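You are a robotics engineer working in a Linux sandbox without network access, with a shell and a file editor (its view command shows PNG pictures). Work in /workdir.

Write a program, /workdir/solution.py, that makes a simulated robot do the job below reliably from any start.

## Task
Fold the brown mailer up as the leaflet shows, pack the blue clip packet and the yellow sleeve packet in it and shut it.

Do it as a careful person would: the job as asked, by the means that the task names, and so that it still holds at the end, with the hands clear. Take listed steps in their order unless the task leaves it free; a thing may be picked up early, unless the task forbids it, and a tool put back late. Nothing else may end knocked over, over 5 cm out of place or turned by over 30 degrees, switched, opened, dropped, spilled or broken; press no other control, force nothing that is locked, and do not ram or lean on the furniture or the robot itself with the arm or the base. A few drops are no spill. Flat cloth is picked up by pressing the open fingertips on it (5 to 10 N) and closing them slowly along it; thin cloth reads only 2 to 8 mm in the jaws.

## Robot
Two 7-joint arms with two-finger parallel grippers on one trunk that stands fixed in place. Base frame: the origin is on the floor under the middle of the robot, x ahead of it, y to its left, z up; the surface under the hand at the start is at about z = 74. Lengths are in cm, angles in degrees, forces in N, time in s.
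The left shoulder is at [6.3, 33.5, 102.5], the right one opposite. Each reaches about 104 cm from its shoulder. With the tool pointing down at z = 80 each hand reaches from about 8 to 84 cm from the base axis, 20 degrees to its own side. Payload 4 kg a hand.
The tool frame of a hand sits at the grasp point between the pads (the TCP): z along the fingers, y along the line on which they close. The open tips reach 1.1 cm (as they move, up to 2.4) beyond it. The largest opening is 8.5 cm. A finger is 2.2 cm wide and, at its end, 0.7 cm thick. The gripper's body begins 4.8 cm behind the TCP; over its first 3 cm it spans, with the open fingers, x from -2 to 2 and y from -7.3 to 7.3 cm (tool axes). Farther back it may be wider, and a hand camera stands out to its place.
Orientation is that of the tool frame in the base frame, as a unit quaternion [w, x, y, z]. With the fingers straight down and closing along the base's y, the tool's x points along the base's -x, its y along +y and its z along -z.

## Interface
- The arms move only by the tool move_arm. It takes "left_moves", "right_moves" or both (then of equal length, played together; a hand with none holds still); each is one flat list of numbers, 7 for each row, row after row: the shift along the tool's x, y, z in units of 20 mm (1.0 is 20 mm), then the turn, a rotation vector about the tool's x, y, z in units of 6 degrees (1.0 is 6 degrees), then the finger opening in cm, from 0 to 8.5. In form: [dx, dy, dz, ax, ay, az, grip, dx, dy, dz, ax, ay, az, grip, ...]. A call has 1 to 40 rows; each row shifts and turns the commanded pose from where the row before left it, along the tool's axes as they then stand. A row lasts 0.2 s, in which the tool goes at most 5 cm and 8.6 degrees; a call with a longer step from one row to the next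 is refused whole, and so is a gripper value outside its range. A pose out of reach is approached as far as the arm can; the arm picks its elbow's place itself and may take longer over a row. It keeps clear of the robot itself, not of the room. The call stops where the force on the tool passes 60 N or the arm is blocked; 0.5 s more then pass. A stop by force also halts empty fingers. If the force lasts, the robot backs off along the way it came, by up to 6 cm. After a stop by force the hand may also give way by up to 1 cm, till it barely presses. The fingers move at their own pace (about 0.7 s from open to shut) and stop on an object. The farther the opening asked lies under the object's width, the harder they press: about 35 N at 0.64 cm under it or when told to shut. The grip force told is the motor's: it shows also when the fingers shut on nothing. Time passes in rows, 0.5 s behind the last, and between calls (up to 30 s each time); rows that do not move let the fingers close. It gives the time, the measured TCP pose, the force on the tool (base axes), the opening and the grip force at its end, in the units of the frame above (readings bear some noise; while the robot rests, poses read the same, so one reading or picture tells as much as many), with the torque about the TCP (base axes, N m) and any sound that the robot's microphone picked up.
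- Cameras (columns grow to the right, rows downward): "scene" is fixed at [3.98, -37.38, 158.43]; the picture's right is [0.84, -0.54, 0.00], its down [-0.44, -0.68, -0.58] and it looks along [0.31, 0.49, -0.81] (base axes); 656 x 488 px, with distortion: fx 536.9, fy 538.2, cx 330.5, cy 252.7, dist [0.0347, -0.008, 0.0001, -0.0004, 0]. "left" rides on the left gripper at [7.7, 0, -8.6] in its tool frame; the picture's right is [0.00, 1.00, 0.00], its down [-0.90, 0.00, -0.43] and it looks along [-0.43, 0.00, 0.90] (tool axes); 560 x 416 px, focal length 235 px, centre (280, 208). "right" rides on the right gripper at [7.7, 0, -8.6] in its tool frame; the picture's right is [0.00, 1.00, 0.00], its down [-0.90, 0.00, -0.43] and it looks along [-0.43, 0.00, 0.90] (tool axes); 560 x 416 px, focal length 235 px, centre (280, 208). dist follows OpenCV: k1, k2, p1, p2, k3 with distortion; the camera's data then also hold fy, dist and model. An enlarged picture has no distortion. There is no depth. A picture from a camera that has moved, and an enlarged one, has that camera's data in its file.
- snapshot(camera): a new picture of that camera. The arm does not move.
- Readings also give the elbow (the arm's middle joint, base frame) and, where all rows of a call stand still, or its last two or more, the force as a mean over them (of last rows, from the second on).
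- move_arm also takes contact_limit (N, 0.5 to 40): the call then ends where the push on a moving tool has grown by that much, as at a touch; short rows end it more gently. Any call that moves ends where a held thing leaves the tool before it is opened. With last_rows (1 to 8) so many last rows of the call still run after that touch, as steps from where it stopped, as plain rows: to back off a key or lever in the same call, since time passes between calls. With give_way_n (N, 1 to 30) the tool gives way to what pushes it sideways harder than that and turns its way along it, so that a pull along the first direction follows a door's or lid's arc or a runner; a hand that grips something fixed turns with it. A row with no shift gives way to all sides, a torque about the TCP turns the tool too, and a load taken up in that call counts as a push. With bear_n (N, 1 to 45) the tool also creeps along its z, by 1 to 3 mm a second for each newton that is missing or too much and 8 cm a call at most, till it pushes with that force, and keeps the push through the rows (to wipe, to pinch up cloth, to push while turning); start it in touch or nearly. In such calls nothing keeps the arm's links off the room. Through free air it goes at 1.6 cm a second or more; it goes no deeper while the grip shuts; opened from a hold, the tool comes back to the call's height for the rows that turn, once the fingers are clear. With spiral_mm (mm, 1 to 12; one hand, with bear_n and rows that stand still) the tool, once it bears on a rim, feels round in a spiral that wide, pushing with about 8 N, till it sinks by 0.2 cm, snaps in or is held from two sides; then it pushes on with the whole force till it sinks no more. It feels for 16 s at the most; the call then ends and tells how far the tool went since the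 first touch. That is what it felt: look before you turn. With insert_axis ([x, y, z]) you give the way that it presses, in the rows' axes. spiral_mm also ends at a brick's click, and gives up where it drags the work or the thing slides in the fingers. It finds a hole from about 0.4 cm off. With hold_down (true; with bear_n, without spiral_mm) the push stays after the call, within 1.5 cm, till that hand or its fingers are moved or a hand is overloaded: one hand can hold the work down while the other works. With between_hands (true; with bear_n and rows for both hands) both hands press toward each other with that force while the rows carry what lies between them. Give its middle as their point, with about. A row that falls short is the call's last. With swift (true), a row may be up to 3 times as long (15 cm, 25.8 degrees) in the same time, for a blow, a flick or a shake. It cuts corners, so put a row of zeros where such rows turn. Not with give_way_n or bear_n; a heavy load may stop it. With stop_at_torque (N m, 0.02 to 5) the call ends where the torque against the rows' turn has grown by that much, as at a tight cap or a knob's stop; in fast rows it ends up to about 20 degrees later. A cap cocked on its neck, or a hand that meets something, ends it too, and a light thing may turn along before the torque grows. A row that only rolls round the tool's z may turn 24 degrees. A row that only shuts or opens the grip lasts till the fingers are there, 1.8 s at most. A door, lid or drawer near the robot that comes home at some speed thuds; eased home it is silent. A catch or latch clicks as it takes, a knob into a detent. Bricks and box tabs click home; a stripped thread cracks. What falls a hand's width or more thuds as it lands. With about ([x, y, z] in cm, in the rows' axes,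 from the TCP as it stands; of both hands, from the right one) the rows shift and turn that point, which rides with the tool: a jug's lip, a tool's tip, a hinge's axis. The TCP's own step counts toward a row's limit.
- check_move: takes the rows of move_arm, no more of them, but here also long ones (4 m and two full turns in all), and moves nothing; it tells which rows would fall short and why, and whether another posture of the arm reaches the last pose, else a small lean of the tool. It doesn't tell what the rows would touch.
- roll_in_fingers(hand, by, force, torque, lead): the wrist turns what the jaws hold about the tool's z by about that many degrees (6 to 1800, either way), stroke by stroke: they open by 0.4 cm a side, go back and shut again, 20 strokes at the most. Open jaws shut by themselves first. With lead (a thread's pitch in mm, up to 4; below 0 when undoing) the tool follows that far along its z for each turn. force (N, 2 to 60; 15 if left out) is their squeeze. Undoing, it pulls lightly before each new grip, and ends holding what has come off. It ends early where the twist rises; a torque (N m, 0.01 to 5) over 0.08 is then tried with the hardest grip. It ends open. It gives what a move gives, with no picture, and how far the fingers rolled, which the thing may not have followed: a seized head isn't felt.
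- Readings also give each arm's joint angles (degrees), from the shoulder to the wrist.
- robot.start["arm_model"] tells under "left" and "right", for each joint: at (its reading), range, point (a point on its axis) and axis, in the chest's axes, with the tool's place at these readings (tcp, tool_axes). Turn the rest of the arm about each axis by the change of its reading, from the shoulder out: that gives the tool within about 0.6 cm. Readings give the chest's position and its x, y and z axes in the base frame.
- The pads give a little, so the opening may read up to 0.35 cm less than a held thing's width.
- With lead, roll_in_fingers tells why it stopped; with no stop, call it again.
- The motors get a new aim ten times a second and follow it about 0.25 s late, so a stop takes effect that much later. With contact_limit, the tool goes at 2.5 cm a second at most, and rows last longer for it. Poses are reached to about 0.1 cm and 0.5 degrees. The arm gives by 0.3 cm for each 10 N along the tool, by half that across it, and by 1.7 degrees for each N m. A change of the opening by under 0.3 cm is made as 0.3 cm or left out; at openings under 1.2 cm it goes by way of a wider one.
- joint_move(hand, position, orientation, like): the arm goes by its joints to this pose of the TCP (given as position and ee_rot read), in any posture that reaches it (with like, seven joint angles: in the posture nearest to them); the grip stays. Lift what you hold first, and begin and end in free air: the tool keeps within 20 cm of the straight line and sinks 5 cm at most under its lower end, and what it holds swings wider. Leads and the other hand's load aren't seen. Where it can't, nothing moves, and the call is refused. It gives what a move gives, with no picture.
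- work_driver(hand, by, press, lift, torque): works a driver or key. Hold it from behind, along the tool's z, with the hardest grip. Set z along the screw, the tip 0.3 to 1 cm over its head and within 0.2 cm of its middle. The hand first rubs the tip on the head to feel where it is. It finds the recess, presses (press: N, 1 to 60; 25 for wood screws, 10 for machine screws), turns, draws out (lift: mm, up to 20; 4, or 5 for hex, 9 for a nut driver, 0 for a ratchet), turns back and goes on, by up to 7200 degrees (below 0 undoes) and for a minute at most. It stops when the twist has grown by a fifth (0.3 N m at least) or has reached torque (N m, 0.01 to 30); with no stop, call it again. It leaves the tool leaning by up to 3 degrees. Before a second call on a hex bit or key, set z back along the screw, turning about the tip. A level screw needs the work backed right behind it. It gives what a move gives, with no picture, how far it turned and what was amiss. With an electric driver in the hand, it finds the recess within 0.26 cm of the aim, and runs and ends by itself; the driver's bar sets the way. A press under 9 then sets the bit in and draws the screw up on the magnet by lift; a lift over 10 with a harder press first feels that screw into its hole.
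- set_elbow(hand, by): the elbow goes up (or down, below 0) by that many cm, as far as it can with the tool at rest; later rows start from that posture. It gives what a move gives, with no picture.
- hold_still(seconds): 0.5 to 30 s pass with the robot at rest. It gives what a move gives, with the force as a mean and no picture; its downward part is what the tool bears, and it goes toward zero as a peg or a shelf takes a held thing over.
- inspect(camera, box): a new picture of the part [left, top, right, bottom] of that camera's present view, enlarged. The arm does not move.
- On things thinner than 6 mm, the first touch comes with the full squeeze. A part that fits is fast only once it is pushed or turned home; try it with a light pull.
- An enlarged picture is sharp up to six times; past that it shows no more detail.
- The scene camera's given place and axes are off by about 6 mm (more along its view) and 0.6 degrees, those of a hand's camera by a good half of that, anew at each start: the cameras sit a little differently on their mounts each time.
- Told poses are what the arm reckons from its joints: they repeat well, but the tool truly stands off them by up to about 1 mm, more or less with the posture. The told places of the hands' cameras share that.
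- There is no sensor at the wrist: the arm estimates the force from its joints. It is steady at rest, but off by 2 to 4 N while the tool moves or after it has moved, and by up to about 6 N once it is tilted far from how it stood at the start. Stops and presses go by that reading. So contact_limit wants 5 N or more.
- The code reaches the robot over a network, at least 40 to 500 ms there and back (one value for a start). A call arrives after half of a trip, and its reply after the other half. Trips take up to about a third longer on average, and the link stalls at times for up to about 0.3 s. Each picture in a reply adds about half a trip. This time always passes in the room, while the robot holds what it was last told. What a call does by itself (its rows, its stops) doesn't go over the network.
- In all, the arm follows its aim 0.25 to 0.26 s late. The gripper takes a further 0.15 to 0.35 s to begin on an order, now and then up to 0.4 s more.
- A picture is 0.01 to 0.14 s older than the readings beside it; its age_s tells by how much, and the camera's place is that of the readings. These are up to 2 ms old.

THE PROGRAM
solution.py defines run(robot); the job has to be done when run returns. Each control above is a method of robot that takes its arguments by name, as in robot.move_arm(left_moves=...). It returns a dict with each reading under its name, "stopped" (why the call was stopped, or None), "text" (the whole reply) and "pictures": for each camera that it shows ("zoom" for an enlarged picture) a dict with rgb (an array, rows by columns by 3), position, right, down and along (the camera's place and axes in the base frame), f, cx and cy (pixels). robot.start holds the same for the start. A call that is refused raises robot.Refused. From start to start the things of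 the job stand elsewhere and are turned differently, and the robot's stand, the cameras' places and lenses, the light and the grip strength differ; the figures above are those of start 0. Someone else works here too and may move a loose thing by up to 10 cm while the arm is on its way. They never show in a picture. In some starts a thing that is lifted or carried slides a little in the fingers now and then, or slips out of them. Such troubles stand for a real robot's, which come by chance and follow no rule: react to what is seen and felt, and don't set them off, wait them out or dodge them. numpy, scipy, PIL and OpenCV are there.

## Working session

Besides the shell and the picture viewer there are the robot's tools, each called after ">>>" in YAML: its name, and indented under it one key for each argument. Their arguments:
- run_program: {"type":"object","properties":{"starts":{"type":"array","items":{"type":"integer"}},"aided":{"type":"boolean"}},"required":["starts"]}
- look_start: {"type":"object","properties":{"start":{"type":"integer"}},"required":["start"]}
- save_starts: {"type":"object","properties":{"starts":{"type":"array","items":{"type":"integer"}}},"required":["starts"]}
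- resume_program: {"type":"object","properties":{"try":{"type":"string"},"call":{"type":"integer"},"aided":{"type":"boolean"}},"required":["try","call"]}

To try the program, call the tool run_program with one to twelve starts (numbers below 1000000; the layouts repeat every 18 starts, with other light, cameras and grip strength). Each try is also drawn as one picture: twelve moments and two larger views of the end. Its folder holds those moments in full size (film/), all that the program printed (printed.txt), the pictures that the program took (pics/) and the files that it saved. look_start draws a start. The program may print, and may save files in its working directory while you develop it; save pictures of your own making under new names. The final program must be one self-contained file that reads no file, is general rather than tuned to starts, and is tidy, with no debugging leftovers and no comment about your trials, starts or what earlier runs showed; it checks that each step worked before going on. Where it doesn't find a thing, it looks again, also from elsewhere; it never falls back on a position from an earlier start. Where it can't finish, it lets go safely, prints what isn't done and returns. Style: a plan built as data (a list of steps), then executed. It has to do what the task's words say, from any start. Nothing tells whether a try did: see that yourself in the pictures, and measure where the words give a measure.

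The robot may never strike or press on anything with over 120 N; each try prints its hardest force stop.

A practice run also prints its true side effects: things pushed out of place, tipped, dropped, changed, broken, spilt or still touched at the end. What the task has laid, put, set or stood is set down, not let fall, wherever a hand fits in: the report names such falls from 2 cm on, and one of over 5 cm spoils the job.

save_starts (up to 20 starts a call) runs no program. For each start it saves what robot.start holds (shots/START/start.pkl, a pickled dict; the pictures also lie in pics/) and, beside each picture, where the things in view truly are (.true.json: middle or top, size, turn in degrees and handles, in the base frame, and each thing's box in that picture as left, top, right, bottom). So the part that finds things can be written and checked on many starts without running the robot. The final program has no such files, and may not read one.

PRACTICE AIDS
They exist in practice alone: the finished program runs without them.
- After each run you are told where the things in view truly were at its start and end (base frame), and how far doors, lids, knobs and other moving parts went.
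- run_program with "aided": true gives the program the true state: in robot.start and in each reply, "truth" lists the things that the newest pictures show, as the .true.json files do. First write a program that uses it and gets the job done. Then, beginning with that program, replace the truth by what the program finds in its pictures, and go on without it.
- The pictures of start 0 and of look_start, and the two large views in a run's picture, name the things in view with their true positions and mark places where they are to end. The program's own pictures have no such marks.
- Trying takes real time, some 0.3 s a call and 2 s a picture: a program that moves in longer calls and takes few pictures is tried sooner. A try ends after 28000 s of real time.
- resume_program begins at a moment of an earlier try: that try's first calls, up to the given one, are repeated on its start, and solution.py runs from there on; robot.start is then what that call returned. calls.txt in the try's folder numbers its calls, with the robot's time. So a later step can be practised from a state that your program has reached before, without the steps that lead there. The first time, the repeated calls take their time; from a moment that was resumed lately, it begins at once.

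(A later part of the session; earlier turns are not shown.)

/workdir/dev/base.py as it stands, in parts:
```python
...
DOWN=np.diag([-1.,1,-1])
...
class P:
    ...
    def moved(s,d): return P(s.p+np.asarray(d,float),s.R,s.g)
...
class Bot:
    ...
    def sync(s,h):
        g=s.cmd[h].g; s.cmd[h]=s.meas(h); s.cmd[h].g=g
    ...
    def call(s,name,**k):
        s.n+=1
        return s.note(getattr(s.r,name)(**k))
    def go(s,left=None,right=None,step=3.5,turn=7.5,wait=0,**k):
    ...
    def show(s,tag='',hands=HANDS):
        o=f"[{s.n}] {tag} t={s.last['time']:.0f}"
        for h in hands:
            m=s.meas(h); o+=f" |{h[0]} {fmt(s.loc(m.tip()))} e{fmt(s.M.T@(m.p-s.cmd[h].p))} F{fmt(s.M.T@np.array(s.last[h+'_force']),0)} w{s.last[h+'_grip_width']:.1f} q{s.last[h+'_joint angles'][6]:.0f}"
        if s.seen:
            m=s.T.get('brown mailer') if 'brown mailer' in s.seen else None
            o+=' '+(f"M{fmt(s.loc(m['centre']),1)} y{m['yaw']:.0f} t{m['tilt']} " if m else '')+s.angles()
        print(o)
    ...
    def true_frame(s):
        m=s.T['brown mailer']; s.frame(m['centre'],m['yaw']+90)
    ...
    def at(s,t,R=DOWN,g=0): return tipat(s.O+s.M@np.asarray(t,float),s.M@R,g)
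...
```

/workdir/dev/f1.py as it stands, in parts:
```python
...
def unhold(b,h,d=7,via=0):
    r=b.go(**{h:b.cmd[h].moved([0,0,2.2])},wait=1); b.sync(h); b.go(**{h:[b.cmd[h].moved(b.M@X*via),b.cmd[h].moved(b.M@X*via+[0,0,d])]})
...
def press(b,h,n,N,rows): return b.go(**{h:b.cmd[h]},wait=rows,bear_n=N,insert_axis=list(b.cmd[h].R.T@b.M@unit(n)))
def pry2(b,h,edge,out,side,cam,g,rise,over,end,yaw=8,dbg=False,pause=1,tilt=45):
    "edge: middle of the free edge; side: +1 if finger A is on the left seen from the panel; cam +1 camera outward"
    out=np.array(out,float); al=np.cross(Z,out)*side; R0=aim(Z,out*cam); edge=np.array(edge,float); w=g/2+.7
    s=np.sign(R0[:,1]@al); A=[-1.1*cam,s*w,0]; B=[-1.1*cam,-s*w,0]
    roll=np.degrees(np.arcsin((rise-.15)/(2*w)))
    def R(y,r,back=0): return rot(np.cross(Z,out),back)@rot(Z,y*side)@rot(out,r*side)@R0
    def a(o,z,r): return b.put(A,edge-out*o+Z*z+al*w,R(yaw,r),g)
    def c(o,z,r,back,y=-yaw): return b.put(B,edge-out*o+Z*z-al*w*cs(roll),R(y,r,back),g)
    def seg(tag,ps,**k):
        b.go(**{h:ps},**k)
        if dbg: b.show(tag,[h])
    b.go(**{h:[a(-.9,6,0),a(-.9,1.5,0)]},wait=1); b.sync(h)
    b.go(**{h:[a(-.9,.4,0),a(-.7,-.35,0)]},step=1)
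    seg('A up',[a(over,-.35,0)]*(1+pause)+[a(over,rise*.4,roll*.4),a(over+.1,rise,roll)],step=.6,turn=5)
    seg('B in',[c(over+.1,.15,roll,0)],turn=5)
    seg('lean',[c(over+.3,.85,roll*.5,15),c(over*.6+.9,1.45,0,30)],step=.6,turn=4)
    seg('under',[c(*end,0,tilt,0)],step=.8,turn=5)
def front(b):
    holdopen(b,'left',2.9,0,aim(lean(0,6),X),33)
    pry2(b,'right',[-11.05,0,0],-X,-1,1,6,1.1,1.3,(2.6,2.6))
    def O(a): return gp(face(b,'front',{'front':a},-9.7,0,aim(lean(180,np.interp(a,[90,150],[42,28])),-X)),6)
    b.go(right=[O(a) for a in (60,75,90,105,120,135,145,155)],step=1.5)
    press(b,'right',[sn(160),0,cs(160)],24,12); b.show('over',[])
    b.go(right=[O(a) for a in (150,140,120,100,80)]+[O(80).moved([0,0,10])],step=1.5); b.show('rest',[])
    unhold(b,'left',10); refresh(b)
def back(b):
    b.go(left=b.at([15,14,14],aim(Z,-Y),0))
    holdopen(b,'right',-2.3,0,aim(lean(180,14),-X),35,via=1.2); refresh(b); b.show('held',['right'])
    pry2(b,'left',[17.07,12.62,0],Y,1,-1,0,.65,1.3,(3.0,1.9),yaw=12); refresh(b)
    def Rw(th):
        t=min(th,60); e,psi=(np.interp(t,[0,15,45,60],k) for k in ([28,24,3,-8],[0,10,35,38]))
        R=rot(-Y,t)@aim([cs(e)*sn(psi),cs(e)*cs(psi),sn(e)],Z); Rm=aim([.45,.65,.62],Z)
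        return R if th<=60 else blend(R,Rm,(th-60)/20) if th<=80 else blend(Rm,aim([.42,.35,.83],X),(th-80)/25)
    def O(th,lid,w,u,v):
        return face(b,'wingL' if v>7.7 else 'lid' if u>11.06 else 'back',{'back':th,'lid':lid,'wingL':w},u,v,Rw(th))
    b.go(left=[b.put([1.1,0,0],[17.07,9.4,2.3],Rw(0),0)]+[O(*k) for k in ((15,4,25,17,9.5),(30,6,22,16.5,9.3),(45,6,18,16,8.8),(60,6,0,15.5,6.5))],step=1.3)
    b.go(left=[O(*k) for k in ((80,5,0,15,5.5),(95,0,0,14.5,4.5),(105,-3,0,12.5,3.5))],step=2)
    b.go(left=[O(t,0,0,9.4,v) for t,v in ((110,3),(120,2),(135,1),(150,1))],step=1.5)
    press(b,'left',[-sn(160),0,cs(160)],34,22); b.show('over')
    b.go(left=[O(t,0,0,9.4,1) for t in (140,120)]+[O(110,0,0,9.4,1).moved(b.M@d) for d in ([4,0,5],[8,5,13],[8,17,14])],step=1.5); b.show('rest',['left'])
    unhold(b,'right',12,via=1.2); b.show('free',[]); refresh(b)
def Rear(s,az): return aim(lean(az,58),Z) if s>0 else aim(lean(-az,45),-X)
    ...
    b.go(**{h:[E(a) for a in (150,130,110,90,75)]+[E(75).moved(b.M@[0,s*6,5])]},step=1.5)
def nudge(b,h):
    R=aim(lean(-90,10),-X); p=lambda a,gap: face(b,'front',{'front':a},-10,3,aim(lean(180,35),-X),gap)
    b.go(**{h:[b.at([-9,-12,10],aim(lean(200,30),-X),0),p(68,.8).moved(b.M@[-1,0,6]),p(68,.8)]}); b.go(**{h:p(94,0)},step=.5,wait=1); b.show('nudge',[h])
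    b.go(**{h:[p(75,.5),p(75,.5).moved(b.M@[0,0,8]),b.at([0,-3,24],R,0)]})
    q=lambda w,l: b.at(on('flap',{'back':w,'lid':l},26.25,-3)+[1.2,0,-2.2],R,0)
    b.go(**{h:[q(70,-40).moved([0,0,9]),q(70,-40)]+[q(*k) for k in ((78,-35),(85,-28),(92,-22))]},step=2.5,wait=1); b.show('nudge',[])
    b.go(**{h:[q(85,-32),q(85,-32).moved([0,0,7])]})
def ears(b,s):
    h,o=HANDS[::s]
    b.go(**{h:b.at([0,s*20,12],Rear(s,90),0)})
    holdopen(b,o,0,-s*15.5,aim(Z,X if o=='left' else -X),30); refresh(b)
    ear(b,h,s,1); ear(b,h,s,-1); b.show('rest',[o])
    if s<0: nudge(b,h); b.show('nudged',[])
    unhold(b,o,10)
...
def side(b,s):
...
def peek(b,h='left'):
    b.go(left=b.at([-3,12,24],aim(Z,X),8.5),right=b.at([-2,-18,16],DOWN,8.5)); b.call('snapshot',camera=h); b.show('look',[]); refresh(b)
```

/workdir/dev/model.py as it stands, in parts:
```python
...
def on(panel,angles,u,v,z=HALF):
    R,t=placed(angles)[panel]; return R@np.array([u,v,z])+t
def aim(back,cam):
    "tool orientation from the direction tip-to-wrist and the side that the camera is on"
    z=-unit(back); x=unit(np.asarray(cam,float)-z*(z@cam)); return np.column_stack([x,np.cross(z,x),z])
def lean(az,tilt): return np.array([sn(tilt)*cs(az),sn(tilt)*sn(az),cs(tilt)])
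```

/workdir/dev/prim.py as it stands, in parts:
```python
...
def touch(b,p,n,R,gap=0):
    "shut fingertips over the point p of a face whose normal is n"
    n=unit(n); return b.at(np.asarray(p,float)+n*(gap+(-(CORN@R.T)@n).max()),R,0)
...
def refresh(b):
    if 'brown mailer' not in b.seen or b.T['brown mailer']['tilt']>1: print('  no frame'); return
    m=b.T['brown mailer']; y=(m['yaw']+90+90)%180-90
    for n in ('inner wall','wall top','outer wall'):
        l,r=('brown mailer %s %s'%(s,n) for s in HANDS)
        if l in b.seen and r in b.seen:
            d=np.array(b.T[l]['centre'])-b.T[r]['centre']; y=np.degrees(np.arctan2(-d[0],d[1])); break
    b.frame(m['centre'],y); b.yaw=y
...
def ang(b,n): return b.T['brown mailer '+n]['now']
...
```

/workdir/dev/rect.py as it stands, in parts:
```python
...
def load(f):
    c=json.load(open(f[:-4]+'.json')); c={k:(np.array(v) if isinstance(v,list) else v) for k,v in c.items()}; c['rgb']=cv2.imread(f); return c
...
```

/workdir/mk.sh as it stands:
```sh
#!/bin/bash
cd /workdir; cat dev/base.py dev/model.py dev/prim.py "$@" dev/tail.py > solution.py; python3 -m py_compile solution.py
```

View /workdir/tmp/leaf.png

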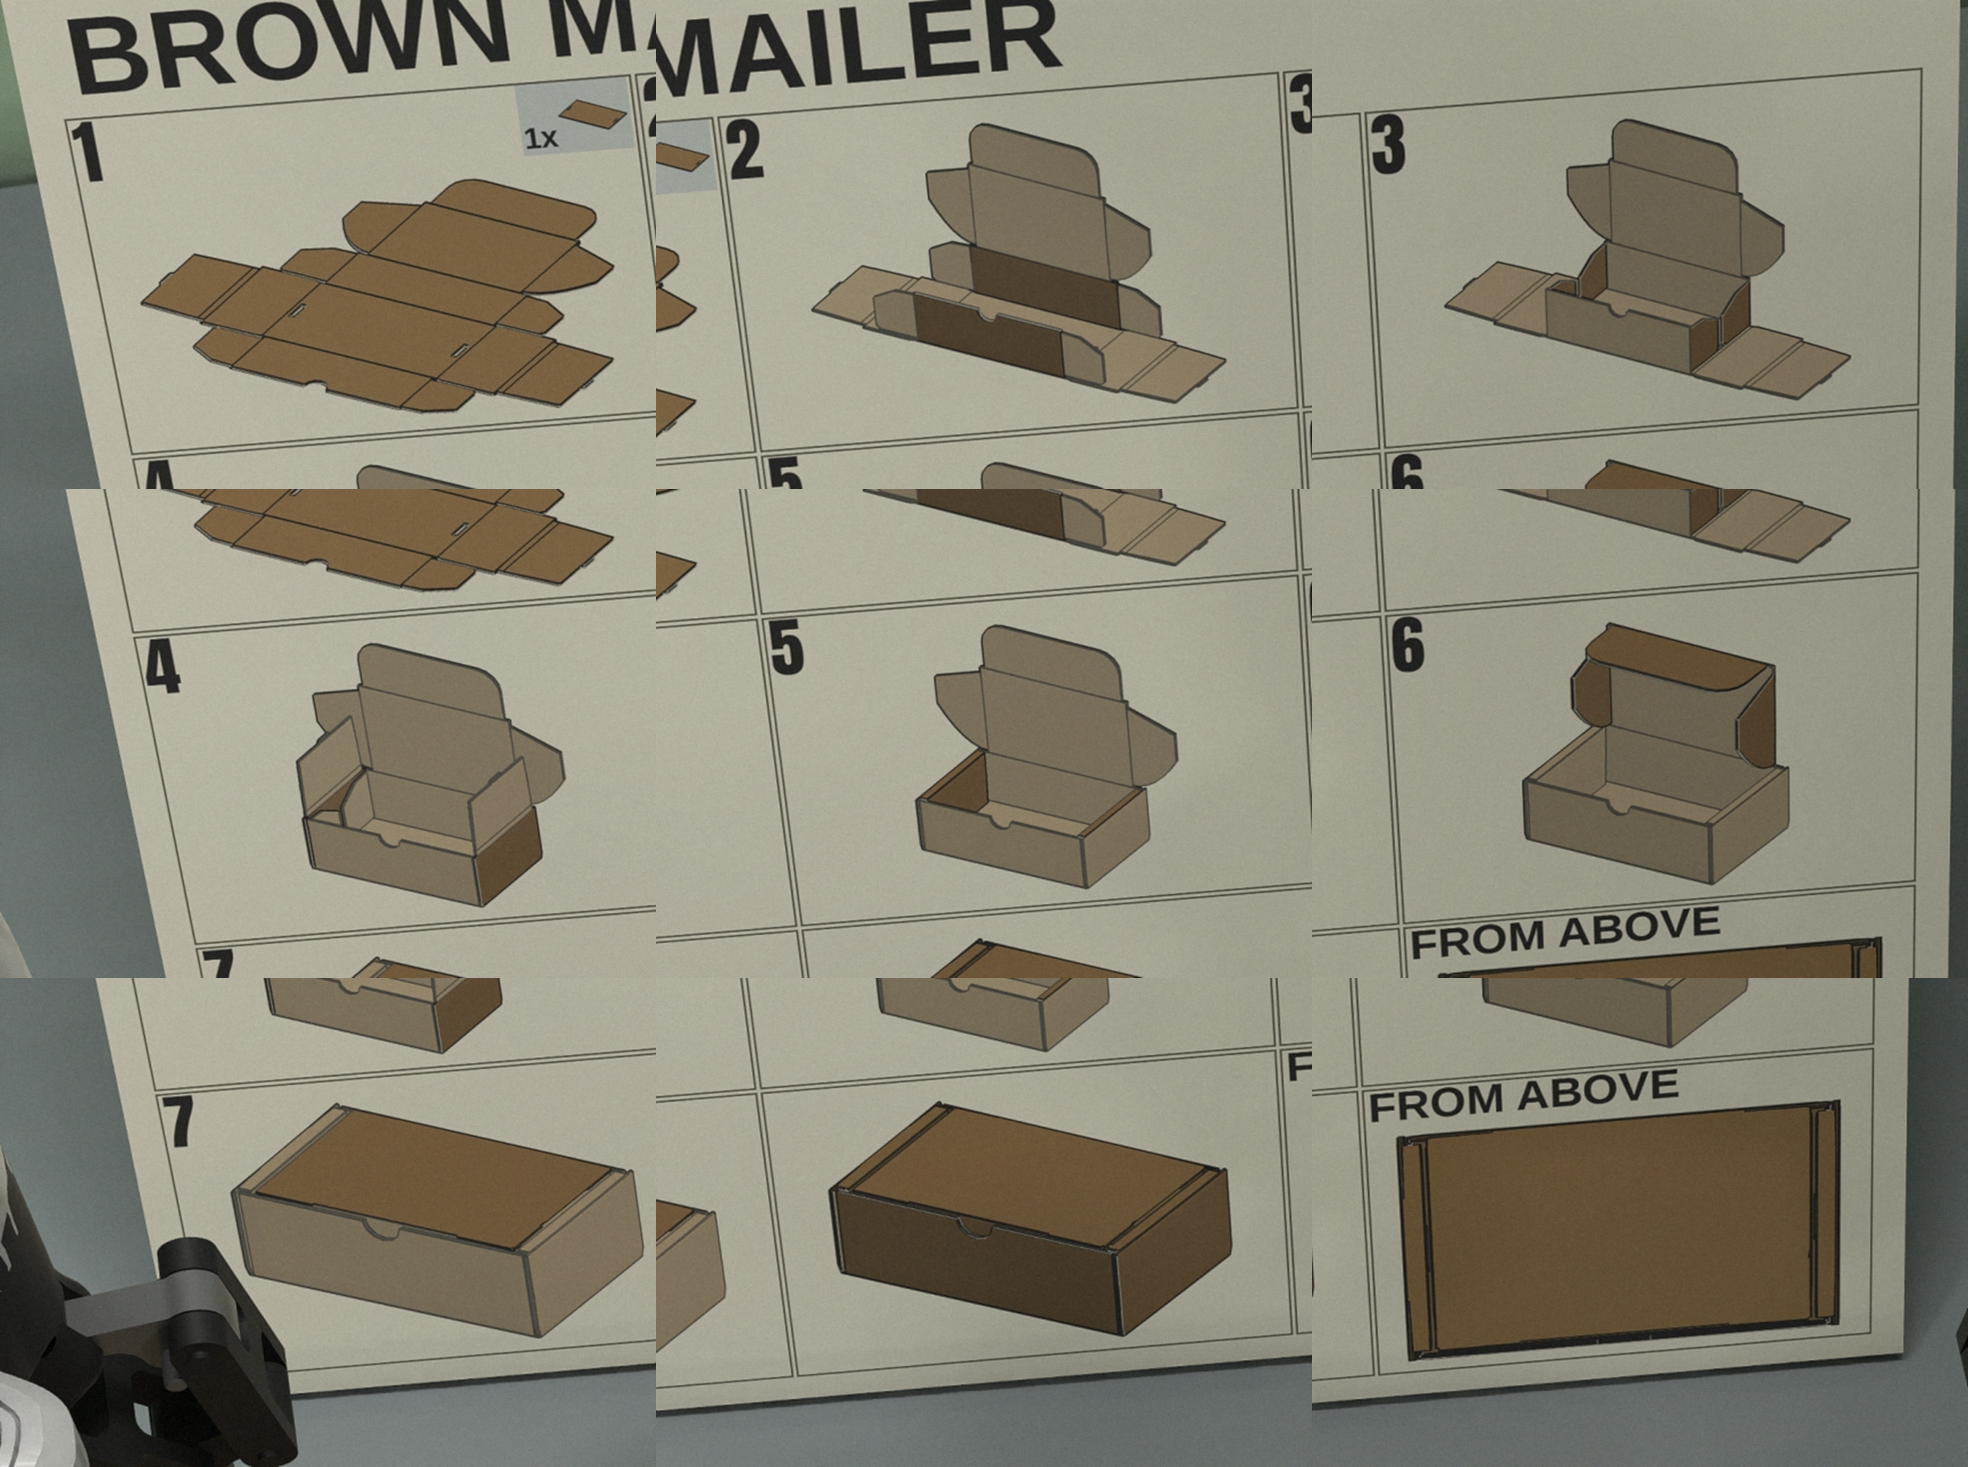

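View /workdir/start0/pics/000_scene.png

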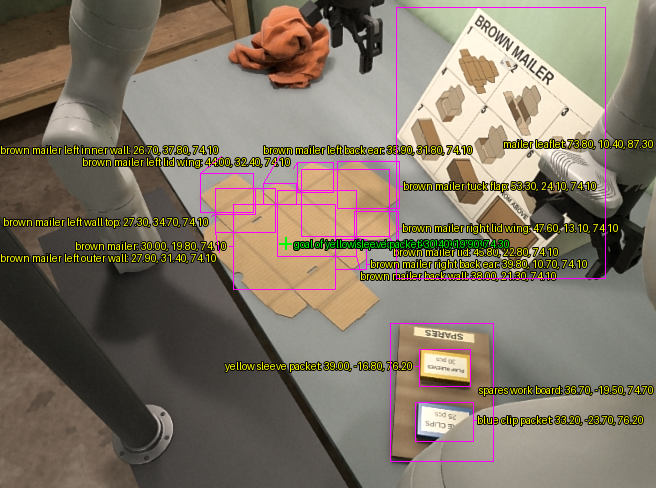

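```bash
cd /workdir; cat dev/off.py; cat dev/tail.py; cat dev/mont.py; ls runs/042_start10 runs/042_start10/*; cat runs/042_start10/calls.txt | head -40; python3 -c "
import json
d=json.load(open('shots/10/pics/000_scene.true.json')) if __import__('os').path.exists('shots/10/pics/000_scene.true.json') else None
print(d)" | head -c 3000; ls shots/10 shots/10/*
```

```text
# offline helpers: gripper shape, clearances, drawing, IK
import os,sys
_d='/workdir/dev'
exec(open(_d+'/base.py').read()); exec(open(_d+'/model.py').read())
from scipy.spatial import ConvexHull
from scipy.optimize import least_squares, minimize
def prism(yz,x): return np.array([(a,y,z) for y,z in yz for a in (-x,x)])
def cyl(r,z0,z1): return np.array([(r*cs(a),r*sn(a),z) for a in range(0,360,30) for z in (z0,z1)])
def gparts(g):
    e=reach(g); h=g/2; o={}; k=6+1.3*g/8.5
    for s,n in((1,'+'),(-1,'-')):
        m=np.array([1,s,1])
        o['pad'+n]=prism([(h,e),(h+.7,e),(h+.7,e-3.75),(h,e-3.75)],1.1)*m
        o['fol'+n]=prism([(h+.1,e-3.75),(h+1.0,e-3.2),(h+3,e-4.7),(h+3,e-5.7),(h+.1,e-5.2)],1.35)*m
        o['spr'+n]=prism([(h+.15,e-4.1),(h+1.3,e-4.1),(1.9,-8.3),(.7,-8.3)],1.95)*m
        o['knu'+n]=prism([(h+2,e-5),(h+3,e-5),(k,-6.5-g/4),(k,-8.5-g/4),(3,-9.5)],1.35)*m
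    o['palm']=np.vstack([prism([(3,-6.6),(-3,-6.6)],1.9),cyl(3.9,-8.5,-14)]); o['wrist']=cyl(4.6,-14,-34)
    o['cam']=np.array([(x,y,z) for x in(6.2,9.4) for y in(-1.7,1.7) for z in(-8,-12)]); o['vis']=np.array([(x,y,z) for x in(3,8) for y in(-4.5,4.5) for z in(-14,-18)])
    return o
def hand(p): return {n:v@p.R.T+p.p for n,v in gparts(p.g).items()}
def card(angles,R0=np.eye(3),t0=np.zeros(3)):
    o={}
    for n,(R,t) in placed(angles).items():
        o[n]=(np.array([(u,v,z) for u,v in PANELS[n][3] for z in(0,.28)])@R.T+t)@R0.T+t0
    return o
_D=np.random.RandomState(0).randn(600,3); _D/=np.linalg.norm(_D,axis=1)[:,None]
def sep(A,B):
    "signed distance of two convex point sets"
    s=(A@_D.T).min(0)-(B@_D.T).max(0)
    if s.max()>4: return s.max()
    H=ConvexHull((A[:,None]-B[None]).reshape(-1,3)); d=H.equations[:,3].max()
    return max(d,s.max())
def clear(A,B,lim=1.0):
    o=[(sep(a,b),n,m) for n,a in A.items() for m,b in B.items()]
    return ' '.join(f'{n}/{m}:{d:.1f}' for d,n,m in sorted(o)[:5] if d<lim)
def low(A): return min((a[:,2].min(),n) for n,a in A.items())
def draw(groups,az,el,c=(0,0,6),s=9,W=420,H=340,txt=''):
    d=np.array([cs(el)*cs(az),cs(el)*sn(az),sn(el)]); r=np.array([-sn(az),cs(az),0]); up=np.cross(d,r)
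    im=np.full((H,W,3),225,np.uint8); zb=np.full((H,W),-1e9); yy,xx=np.mgrid[:H,:W]
    for G,col in groups:
        for A in G.values():
            Hh=ConvexHull(A); Q=np.c_[W/2+s*(A-c)@r,H/2-s*(A-c)@up]
            for f,eq in zip(Hh.simplices,Hh.equations):
                n=eq[:3]
                if n@d<1e-3: continue
                m=np.zeros((H,W),np.uint8); cv2.fillConvexPoly(m,np.int32(Q[f]*16),1,8,4); m=m>0
                z=-(eq[3]+n@c+(xx[m]-W/2)/s*(n@r)-(yy[m]-H/2)/s*(n@up))/(n@d); z=np.minimum(z,((A[f]-c)@d).max())
                k=z>zb[m]; m[m]=k; zb[m]=z[k]; im[m]=np.array(col)*(.6+.4*n@unit([-.4,.3,.85]))
    cv2.putText(im,txt,(4,14),0,.45,(0,0,200)); return im
CARD,LC,RC=(90,150,200),(220,140,90),(110,200,110)
_S=pickle.load(open(_d+'/../shots/10/start.pkl','rb'))
def fk(h,q):
    m=_S['arm_model'][h]; R=np.eye(3); t=np.zeros(3); pts=[]
    for i in range(7):
        p=np.array(m['point'][i]); F=rot(m['axis'][i],q[i]-m['at'][i]); pts.append(R@p+t); t=t+R@(p-F@p); R=R@F
    c=np.array(_S['chest position'])
    return R@m['tcp']+t+c,R@np.array(m['tool_axes']).T,np.array(pts)+c
STD={'left':[-25,25,-55,85,20,80,150],'right':[-10,30,-46,80,22,78,142]}
def ik(h,p,q0):
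    lim=np.array(_S['arm_model'][h]['range'])+[3,-3]; q0=np.clip(q0,lim[:,0]+.1,lim[:,1]-.1)
    def f(q):
        a,R,_=fk(h,q); return np.r_[a-p.p,np.degrees(Rot.from_matrix(R@p.R.T).as_rotvec())/3,(q-q0)*.002]
    r=least_squares(f,q0,bounds=lim.T,max_nfev=40); return r.x,np.linalg.norm(r.fun[:6])
def pose(t,back,cam,g=0,q=(0,0,0)):
    R=aim(np.array(back,float),np.array(cam,float)); return tipat(np.array(t,float)-R@np.array(q,float),R,g)
def scene(tag,ang,L=None,R=None,tilt=0,views=((90,5),(200,35)),c=(0,0,7),s=9):
    R0=rot(Y,-tilt); h=np.array([-5.16,0,0]); C=card(ang,R0,h-R0@h); G=[(C,CARD)]; print(tag)
    for p,col,n in((L,LC,'L'),(R,RC,'R')):
        if p is not None:
            A=hand(p); G.append((A,col)); print('  ',n,clear(A,C),'| low %.1f %s'%low(A))
    if L is not None and R is not None: print('   LR',clear(hand(L),hand(R),4))
    return [draw(G,az,el,c=np.array(c),s=s,txt=tag) for az,el in views]
def sheet(ims,cols=4):
    while len(ims)%cols: ims.append(ims[0]*0)
    cv2.imwrite('/workdir/tmp/m.png',np.vstack([np.hstack(ims[i:i+cols]) for i in range(0,len(ims),cols)]))
def track(h,poses,O=(36,22),yaw=12,q=None):
    q=np.array(STD[h],float) if q is None else np.array(q,float); a,R,_=fk(h,q); cur=P(a,R,0); M=rot(Z,yaw)
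    for p in poses:
        p=P(np.array([*O,74])+M@p.p,M@p.R,p.g); worst=0
        for k in np.linspace(0,1,9)[1:]:
            q,e=ik(h,between(cur,p,k),q); worst=max(worst,e)
        cur=p; j=fk(h,q)[2]; print('  ',h,q.round(0),'err %.1f/%.1f'%(e,worst),'elbow',j[3].round(0),'wrist',j[5].round(0))
def run(robot):
    try: main(Bot(robot))
    except Quit: pass
#!/usr/bin/env python3
# mont.py run [pattern] [cols] [width] -> tmp/m.png
import sys,glob,cv2,numpy as np,os
run=sys.argv[1]
if run=='last': run=sorted(glob.glob('/workdir/runs/*'),key=os.path.getmtime)[-1]
elif not os.path.isdir(run): run=glob.glob(f'/workdir/runs/{int(run):03d}_*')[0]
pat=sys.argv[2] if len(sys.argv)>2 else '*'
cols=int(sys.argv[3]) if len(sys.argv)>3 else 3
W=int(sys.argv[4]) if len(sys.argv)>4 else 500
fs=[]
for p in pat.split(','):
    fs+=[f for f in sorted(glob.glob(f'{run}/{p}.png' if '/' in p else f'{run}/pics/{p}.png')) if not os.path.basename(f).startswith('000') or p.startswith('000')]
H=int(W*0.745); ims=[]
for f in fs:
    im=cv2.imread(f); im=cv2.resize(im,(W,H),interpolation=cv2.INTER_AREA)
    g=im.mean()
    if g<95: im=np.clip(im*(95/g),0,255).astype(np.uint8)
    cv2.putText(im,os.path.basename(f)[:-4],(4,16),0,0.55,(0,255,255),1,cv2.LINE_AA); ims.append(im)
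cols=min(cols,len(ims))
while len(ims)%cols: ims.append(np.zeros_like(ims[0]))
cv2.imwrite('/workdir/tmp/m.png',np.vstack([np.hstack(ims[i:i+cols]) for i in range(0,len(ims),cols)]))
print(run,len(fs))
runs/042_start10/calls.txt
runs/042_start10/film.png
runs/042_start10/printed.txt
runs/042_start10/solution.py

runs/042_start10:
calls.txt
film
film.png
pics
printed.txt
solution.py

runs/042_start10/film:
00_0s.png
01_11s.png
02_23s.png
03_35s.png
04_50s.png
05_61s.png
06_80s.png
07_91s.png
08_105s.png
09_123s.png
10_141s.png
11_151s.png

runs/042_start10/pics:
004_left.json
004_left.png
048_left.json
048_left.png
1 6.3 s move_arm
2 7.2 s move_arm
3 7.5 s snapshot
4 10.0 s move_arm
5 11.4 s move_arm
6 13.7 s move_arm
7 15.1 s move_arm
8 17.4 s move_arm
9 19.0 s move_arm
10 21.4 s move_arm
11 22.9 s move_arm
12 25.5 s move_arm
13 28.9 s move_arm
14 30.3 s move_arm
15 33.5 s move_arm
16 34.7 s move_arm
17 36.2 s move_arm
18 39.4 s move_arm
19 41.7 s move_arm
20 43.1 s move_arm
21 45.1 s move_arm
22 46.4 s move_arm
23 49.9 s move_arm
24 51.7 s move_arm
25 55.3 s move_arm
26 56.8 s move_arm
27 60.8 s move_arm
28 66.3 s move_arm
29 68.6 s move_arm
30 74.0 s move_arm
31 79.8 s move_arm
32 81.0 s move_arm
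33 82.7 s move_arm
34 84.7 s move_arm
35 85.0 s snapshot
36 88.8 s move_arm
37 91.0 s move_arm
38 92.3 s move_arm
39 94.7 s move_arm
40 98.9 s move_arm
{'time_s': 0.0, 'things': [{'name': 'brown mailer', 'centre': [39.0, 18.6, 74.1], 'size': [17.6, 10.3, 0.3], 'yaw': -91.0, 'tilt': 0, 'foot_top_z': [74.0, 74.3], 'box': [249, 234, 345, 314]}, {'name': 'blue clip packet', 'centre': [45.9, -17.6, 76.2], 'size': [8.2, 5.0, 1.7], 'yaw': -109.0, 'tilt': 0, 'foot_top_z': [75.4, 77.1], 'box': [433, 340, 482, 391]}, {'name': 'brown mailer inside', 'top': [39.4, 18.6, 74.3], 'size': [13.2, 7.6], 'yaw': -91.0}, {'name': 'yellow sleeve packet', 'centre': [37.4, -14.7, 76.2], 'size': [7.8, 4.6, 1.7], 'yaw': -109.0, 'tilt': 0, 'foot_top_z': [75.4, 77.1], 'box': [390, 358, 435, 409]}, {'name': 'brown mailer left lid wing', 'centre': [55.2, 28.3, 74.1], 'handles': [[56.3, 30.3, 74.1]], 'moves': 'turns', 'axis': [1.0, -0.01, 0.0], 'pivot': [55.0, 26.1, 74.1], 'now': 0.0, 'shut_open': [90.0, 0.0], 'box': [311, 194, 345, 223]}, {'name': 'brown mailer left back ear', 'centre': [47.1, 29.3, 74.1], 'handles': [[46.8, 31.0, 74.1]], 'moves': 'turns', 'axis': [1.0, -0.01, 0.0], 'pivot': [47.3, 27.0, 74.1], 'now': 0.0, 'shut_open': [90.0, 0.0], 'box': [277, 214, 310, 234]}, {'name': 'spares work board', 'centre': [40.7, -15.8, 74.7], 'size': [15.0, 22.0, 1.4], 'yaw': -109.0, 'tilt': 0, 'foot_top_z': [74.0, 75.4], 'box': [355, 325, 494, 442]}, {'name': 'brown mailer left wall top', 'centre': [39.2, 33.7, 74.1], 'moves': 'turns', 'axis': [1.0, -0.01, 0.0], 'pivot': [39.2, 33.4, 74.1], 'now': -0.0, 'shut_open': [90.0, 0.0], 'box': [231, 218, 269, 243]}, {'name': 'brown mailer left inner wall', 'centre': [39.3, 36.9, 74.1], 'handles': [[39.3, 39.1, 74.1]], 'moves': 'turns', 'axis': [1.0, -0.01, 0.0],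 'pivot': [39.3, 34.0, 74.1], 'now': -0.0, 'shut_open': [90.0, 0.0], 'box': [216, 204, 267, 241]}, {'name': 'brown mailer left outer wall', 'centre': [39.2, 30.4, 74.1], 'moves': 'turns', 'axis': [1.0, -0.01, 0.0], 'pivot': [39.2, 27.5, 74.1], 'now': -0.0, 'shut_open': [90.0, 0.0], 'box': [231, 219, 288, 260]}, {'name': 'brown mailer lid', 'centre': [55.1, 18.4, 74.1], 'moves': 'turns', 'axis': [-0.01, -1.0, 0.0], 'pivot': [50.1, 18.5, 74.1], 'now': -0.0, 'shut_open': [90.0, 0.0], 'box': [313, 201, 398, 267]}, {'name': 'brown mailer back wall', 'centre': [47.2, 18.5, 74.1], 'moves': 'turns', 'axis': [-0.01, -1.0, 0.0], 'pivot': [44.2, 18.6, 74.1], 'now': -0.0, 'shut_open': [90.0, 0.0], 'box': [290, 221, 365, 284]}, {'name': 'brown mailer tuck flap', 'centre': [62.7, 18.3, 74.1], 'handles': [[64.5, 18.3, 74.1]], 'moves': 'turns', 'axis': [-0.01, -1.0, 0.0], 'pivot': [60.0, 18.3, 74.1], 'now': -0.0, 'shut_open': [90.0, 0.0], 'box': [350, 194, 409, 240]}, {'name': 'brown mailer left front ear', 'centre': [31.2, 29.5, 74.1], 'handles': [[31.6, 31.2, 74.1]], 'moves': 'turns', 'axis': [1.0, -0.01, 0.0], 'pivot': [31.0, 27.2, 74.1], 'now': -0.0, 'shut_open': [90.0, 0.0], 'box': [220, 249, 248, 276]}, {'name': 'brown mailer right inner wall', 'centre': [38.8, 0.4, 74.1], 'handles': [[38.8, -1.8, 74.1]], 'moves': 'turns', 'axis': [-1.0, 0shots/10/start.pkl

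shots/10:
pics
start.pkl

shots/10/pics:
000_left.json
000_left.png
000_left.true.json
000_right.json
000_right.png
000_right.true.json
000_scene.json
000_scene.png
000_scene.true.json
```

```bash
cd /workdir; python3 - <<'E'
import re
s=open('dev/f1.py').read()
s=s.replace('''    b.go(right=[O(a) for a in (150,140,120,100,80)]+[O(80).moved([0,0,10])],step=1.5); b.show('rest',[])''',
'''    b.go(right=[O(a) for a in (150,140,120,100,80,70)]+[O(70).moved([0,0,10])],step=1.5); b.sync('right'); b.show('rest',[])''')
s=s.replace('''step=1.5); b.show('rest',['left'])
    unhold(b,'right',12,via=1.2)''','''step=1.5); b.sync('left'); b.show('rest',['left'])
    unhold(b,'right',12,via=1.2)''')
a=s.index('def nudge'); e=s.index('def ears')
s=s[:a]+'''def nudge(b,h):
    R=aim(lean(-90,10),-X); p=lambda a,gap: touch(b,on('front',{'front':a},-10.9,-3,0)-[0,0,1.5],-X,R,gap)
    b.go(**{h:[b.at([-9,-14,11],R,0),p(68,.8).moved([0,0,5]),p(68,.8)]}); b.go(**{h:p(95,0)},step=.5,wait=1); b.show('nudge',[h])
    b.go(**{h:[p(75,.5),p(75,.5).moved(b.M@[0,0,8]),b.at([0,-3,24],R,0)]})
    q=lambda w,l: b.at(on('flap',{'back':w,'lid':l},26.25,-3)+[1.2,0,-2.2],R,0)
    b.go(**{h:[q(70,-40).moved([0,0,9]),q(70,-40)]+[q(*k) for k in ((78,-35),(85,-28),(92,-22))]},step=2.5,wait=1); b.show('nudge',[])
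    b.go(**{h:[q(85,-32),q(85,-32).moved([0,0,7])]})
'''+s[e:]
s=s.replace('''    pry2(b,'left',[17.07,12.62,0],Y,1,-1,0,.65,1.3,(3.0,1.9),yaw=12); refresh(b)''','''    for k in range(3):
        pry2(b,'left',[17.07,12.62,0],Y,1,-1,0,.65,1.3,(3.0,1.9),yaw=12,down=.6); refresh(b)
        if ang(b,'left lid wing')+ang(b,'lid')+ang(b,'back wall')>10: break
        b.show('missed',['left']); b.go(left=b.cmd['left'].moved([0,0,5]))''')
s=s.replace("pause=1,tilt=45):","pause=1,tilt=45,down=.35):").replace("a(-.7,-.35,0)","a(-.7,-down,0)").replace("a(over,-.35,0)","a(over,-down,0)")
open('dev/f1.py','w').write(s)
E
cat > dev/m.py <<'E'
def main(b):
    b.true_frame()
    b.go(left=b.at([2,0,22],aim(Z,X),8.5),right=b.at([-14,-12,16],DOWN,6)); b.call('snapshot',camera='left'); refresh(b)
    front(b); back(b); peek(b); ears(b,1); ears(b,-1); peek(b); side(b,1); peek(b)
E
./mk.sh dev/f1.py dev/m.py
```

```text
(no output)
```

>>> run_program:
  starts: [10]
  aided: true

```text
start 10: the program ran to its end; ended at 152 s after 56 calls; force stops 0; side effects: mailer left side is still touched; mailer left inner is still touched; mailer left front ear is still touched; picture: runs/044_start10/film.png
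truly, at the start (base frame, cm): brown mailer middle [39.0, 18.6, 74.1], turned -91.0 degrees; blue clip packet middle [45.9, -17.6, 76.2], turned -109.0 degrees; brown mailer inside top [39.4, 18.6, 74.3], turned -91.0 degrees; yellow sleeve packet middle [37.4, -14.7, 76.2], turned -109.0 degrees; brown mailer left lid wing middle [55.2, 28.3, 74.1], turned to 0.0 degrees (shut 90.0, open 0.0); brown mailer left back ear middle [47.1, 29.3, 74.1], turned to 0.0 degrees (shut 90.0, open 0.0); spares work board middle [40.7, -15.8, 74.7], turned -109.0 degrees; brown mailer left wall top middle [39.2, 33.7, 74.1], turned to -0.0 degrees (shut 90.0, open 0.0); brown mailer left inner wall middle [39.3, 36.9, 74.1], turned to -0.0 degrees (shut 90.0, open 0.0); brown mailer left outer wall middle [39.2, 30.4, 74.1], turned to -0.0 degrees (shut 90.0, open 0.0); brown mailer lid middle [55.1, 18.4, 74.1], turned to -0.0 degrees (shut 90.0, open 0.0); brown mailer back wall middle [47.2, 18.5, 74.1], turned to -0.0 degrees (shut 90.0, open 0.0); brown mailer tuck flap middle [62.7, 18.3, 74.1], turned to -0.0 degrees (shut 90.0, open 0.0); brown mailer left front ear middle [31.2, 29.5, 74.1], turned to -0.0 degrees (shut 90.0, open 0.0); brown mailer right inner wall middle [38.8, 0.4, 74.1], turned to -0.0 degrees (shut 90.0, open 0.0); brown mailer right wall top middle [38.8, 3.6, 74.1], turned to -0.0 degrees (shut 90.0, open 0.0)
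truly, at the end (base frame, cm): brown mailer middle [39.8, 18.4, 74.1], turned -96.0 degrees; brown mailer inside top [40.2, 18.4, 74.3], turned -96.0 degrees; yellow sleeve packet middle [37.4, -14.7, 76.2], turned -109.0 degrees; brown mailer left wall top middle [41.3, 33.4, 74.1], turned to 0.1 degrees (shut 90.0, open 0.0); brown mailer left inner wall middle [41.7, 36.6, 74.1], turned to -0.1 degrees (shut 90.0, open 0.0); brown mailer left outer wall middle [41.0, 30.2, 74.1], turned to -0.0 degrees (shut 90.0, open 0.0); brown mailer left back ear middle [44.4, 27.1, 77.4], turned to 73.8 degrees (shut 90.0, open 0.0); brown mailer left front ear middle [37.5, 27.1, 77.1], turned to 93.0 degrees (shut 90.0, open 0.0); brown mailer right front ear middle [32.0, 8.8, 76.8], turned to -35.6 degrees (shut 90.0, open 0.0); brown mailer right inner wall middle [37.9, 0.2, 74.2], turned to -0.0 degrees (shut 90.0, open 0.0); brown mailer right wall top middle [38.2, 3.4, 74.2], turned to 0.0 degrees (shut 90.0, open 0.0); brown mailer left lid wing middle [50.6, 27.1, 83.6], turned to 12.7 degrees (shut 90.0, open 0.0); brown mailer right outer wall middle [38.6, 6.7, 74.2], turned to -0.0 degrees (shut 90.0, open 0.0); brown mailer front wall middle [34.4, 19.0, 77.1], turned to 84.8 degrees (shut 90.0, open 0.0); brown mailer back wall middle [45.6, 17.8, 77.0], turned to 77.0 degrees (shut 90.0, open 0.0); brown mailer right back ear middle [42.5, 9.6, 77.4], turned to 91.2 degrees (shut 90.0, open 0.0)
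truly, parts that move: brown mailer left lid wing turns from 90 (shut) to 0 (open) degrees: 0 at the start, 0 to 30.9 on the way, 12.7 at the end; brown mailer left back ear turns from 90 (shut) to 0 (open) degrees: 0 at the start, -76.1 to 156.2 on the way, 73.8 at the end; brown mailer left wall top turns from 90 (shut) to 0 (open) degrees: -0 at the start, -0 to 0.1 on the way, 0.1 at the end; brown mailer left inner wall turns from 90 (shut) to 0 (open) degrees: -0 at the start, -0.1 to -0 on the way, -0.1 at the end; brown mailer left outer wall turns from 90 (shut) to 0 (open) degrees: -0 at the start, -0 to 1.2 on the way, -0 at the end; brown mailer lid turns from 90 (shut) to 0 (open) degrees: -0 at the start, -76.6 to 7.8 on the way, -33.8 at the end; brown mailer back wall turns from 90 (shut) to 0 (open) degrees: -0 at the start, -0 to 160.5 on the way, 77 at the end; brown mailer tuck flap turns from 90 (shut) to 0 (open) degrees: -0 at the start, -0 to 0.1 on the way, 0.1 at the end
[12] over t=29 M(0.6,0.0,0.1) y-91 t0 FW=160 LFE=-74 RFE=-74
[14] rest t=34 M(0.6,0.0,0.1) y-91 t0 FW=88 LFE=-36 RFE=-36
[19] held t=43 |r (-2.17,0.15,0.50) e(0.00,0.00,0.00) F(-3,-6,23) w8.6 q84 M(0.0,0.0,0.1) y-91 t0 FW=86 LFE=-36 RFE=-36
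[29] over t=73 |l (1.76,1.28,1.58) e(0.00,0.00,0.00) F(9,6,33) w0.0 q-5 |r (-2.18,0.38,0.40) e(0.20,0.15,-0.10) F(-1,-6,34) w8.7 q84 M(0.2,-0.1,0.1) y-95 t0 BW=160 FW=81 LBE=-76 LFE=-36 LLW=13 lid=-77 RBE=-76 RFE=-36
[30] rest t=78 |l (12.22,17.64,16.92) e(0.00,0.00,0.00) F(1,-4,1) w0.0 q6 M(0.2,-0.1,0.1) y-95 t0 BW=87 FW=81 LBE=-40 LFE=-36 LLW=13 lid=-34 RBE=-40 RFE=-36
[33] free t=83 M(0.1,-0.1,0.1) y-95 t0 BW=86 FW=81 LBE=-40 LFE=-36 LLW=13 lid=-34 RBE=-40 RFE=-36
[35] look t=85 M(0.0,0.0,0.1) y-95 t0 FW=81 LFE=-36 LLW=13 lid=-34 RBE=-40 RFE=-36
[46] rest t=125 |r (0.16,-15.30,0.20) e(0.07,0.12,-0.04) F(-4,-4,29) w8.6 q99 M(0.2,0.0,0.1) y-96 t0 LBE=74 LFE=92 LLW=13 RBE=-39 RFE=-36
  NOTE 56 right hand out of reach, approached as far as the arm can: row 4 (row 4: joint 4 at its end (1 is at the shoulder); short by 1.5 cm and 1.0 degrees)
[56] SHORT t=152 |l (0.11,15.56,0.19) e(0.00,0.00,-0.01) F(-3,-1,30) w8.6 q4 |r (-8.37,-16.38,7.78) e(1.44,-5.97,5.89) F(0,1,1) w0.0 q136 M(-0.0,0.1,0.1) y-96 t0 BW=77 FW=85 LBE=74 LFE=93 LLW=13 RFE=-36
{'right': [1.7, 44.8, -43.4, 145.0, 9.4, -31.5, 136.3]}
```

```bash
cd /workdir; cat tmp/lay.py; python3 tmp/lay.py | head -40
```

```text
import json,glob,numpy as np
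for i in range(18):
    T={}
    for f in glob.glob(f'/workdir/shots/{i}/pics/*.true.json'):
        for t in json.load(open(f))['things']: T[t['name']]=t
    def rect(t):
        a=np.radians(t['yaw']); R=np.array([[np.cos(a),-np.sin(a)],[np.sin(a),np.cos(a)]])
        return np.array([t['centre'][:2]+R@(np.array(s)*t['size'][:2])/2 for s in((1,1),(1,-1),(-1,-1),(-1,1))])
    m=T['brown mailer']; o=f"{i:2d} M {m['centre'][0]:.0f},{m['centre'][1]:.0f} yaw {m['yaw']+90:.0f}"
    for n in ('spares work board','mailer leaflet'):
        if n in T:
            r=rect(T[n]); o+=f" | {n[:6]} x {r[:,0].min():.0f}..{r[:,0].max():.0f} y {r[:,1].min():.0f}..{r[:,1].max():.0f} yaw {T[n]['yaw']:.0f}"
    print(o,[n for n in T if not n.startswith(('brown','spares','mailer','blue','yellow'))])
 0 M 30,20 yaw 11 | spares x 24..50 y -33..-6 yaw 140 | mailer x 62..85 y -11..32 yaw -95 []
 1 M 39,21 yaw -10 | spares x 40..66 y -32..-9 yaw 65 []
 2 M 39,18 yaw -27 | spares x 40..64 y -34..-8 yaw 154 []
 3 M 32,15 yaw 30 | spares x 28..49 y -34..-8 yaw 18 []
 4 M 40,23 yaw 36 | spares x 40..58 y -34..-10 yaw 6 []
 5 M 38,7 yaw 29 | spares x 34..58 y -45..-18 yaw 32 []
 6 M 41,18 yaw 22 | spares x 40..62 y -27..-1 yaw -158 []
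 7 M 59,17 yaw -28 | spares x 53..77 y -32..-6 yaw -30 []
 8 M 41,21 yaw 30 | spares x 34..60 y -33..-7 yaw -131 []
 9 M 38,26 yaw 2 | spares x 34..60 y -26..-5 yaw 107 []
10 M 39,19 yaw -1 | spares x 28..54 y -26..-5 yaw -109 []
11 M 47,21 yaw -3 | spares x 40..67 y -20..4 yaw -61 []
12 M 36,19 yaw 6 | spares x 36..63 y -36..-11 yaw -54 | mailer x 61..88 y -1..44 yaw -79 []
13 M 46,17 yaw 20 | spares x 29..56 y -33..-9 yaw -123 []
14 M 48,9 yaw -20 | spares x 43..70 y -37..-12 yaw 59 []
15 M 37,17 yaw 32 | spares x 39..59 y -33..-8 yaw 165 | mailer x 65..88 y -6..37 yaw -95 []
16 M 39,23 yaw -24 | spares x 24..46 y -23..-7 yaw 93 | mailer x 67..89 y -14..29 yaw -94 []
17 M 32,18 yaw -29 | spares x 33..58 y -31..-12 yaw 78 | mailer x 64..85 y -24..19 yaw -93 []
```

```bash
cd /workdir; python3 - <<'E'
import json,glob,numpy as np,cv2
for f in glob.glob('/workdir/shots/12/pics/*.true.json'):
    for t in json.load(open(f))['things']:
        if 'leaflet' in t['name']: print(t)
ims=[cv2.resize(cv2.imread(f'/workdir/shots/{i}/pics/000_scene.png'),(328,244),interpolation=cv2.INTER_AREA) for i in range(18)]
for i,im in enumerate(ims): cv2.putText(im,str(i),(4,20),0,.7,(0,255,255),2)
cv2.imwrite('tmp/m.png',np.vstack([np.hstack(ims[i:i+6]) for i in range(0,18,6)]))
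E
```

```text
{'name': 'mailer leaflet', 'centre': [74.3, 21.4, 87.3], 'size': [42.0, 19.3, 26.5], 'yaw': -79.0, 'tilt': 0, 'foot_top_z': [74.0, 100.5], 'box': [325, -3, 596, 263]}
{'name': 'mailer leaflet', 'centre': [74.3, 21.4, 87.3], 'size': [42.0, 19.3, 26.5], 'yaw': -79.0, 'tilt': 0, 'foot_top_z': [74.0, 100.5], 'box': [392, 234, 560, 416]}
{'name': 'mailer leaflet', 'centre': [74.3, 21.4, 87.3], 'size': [42.0, 19.3, 26.5], 'yaw': -79.0, 'tilt': 0, 'foot_top_z': [74.0, 100.5], 'box': [132, 220, 404, 416]}
```

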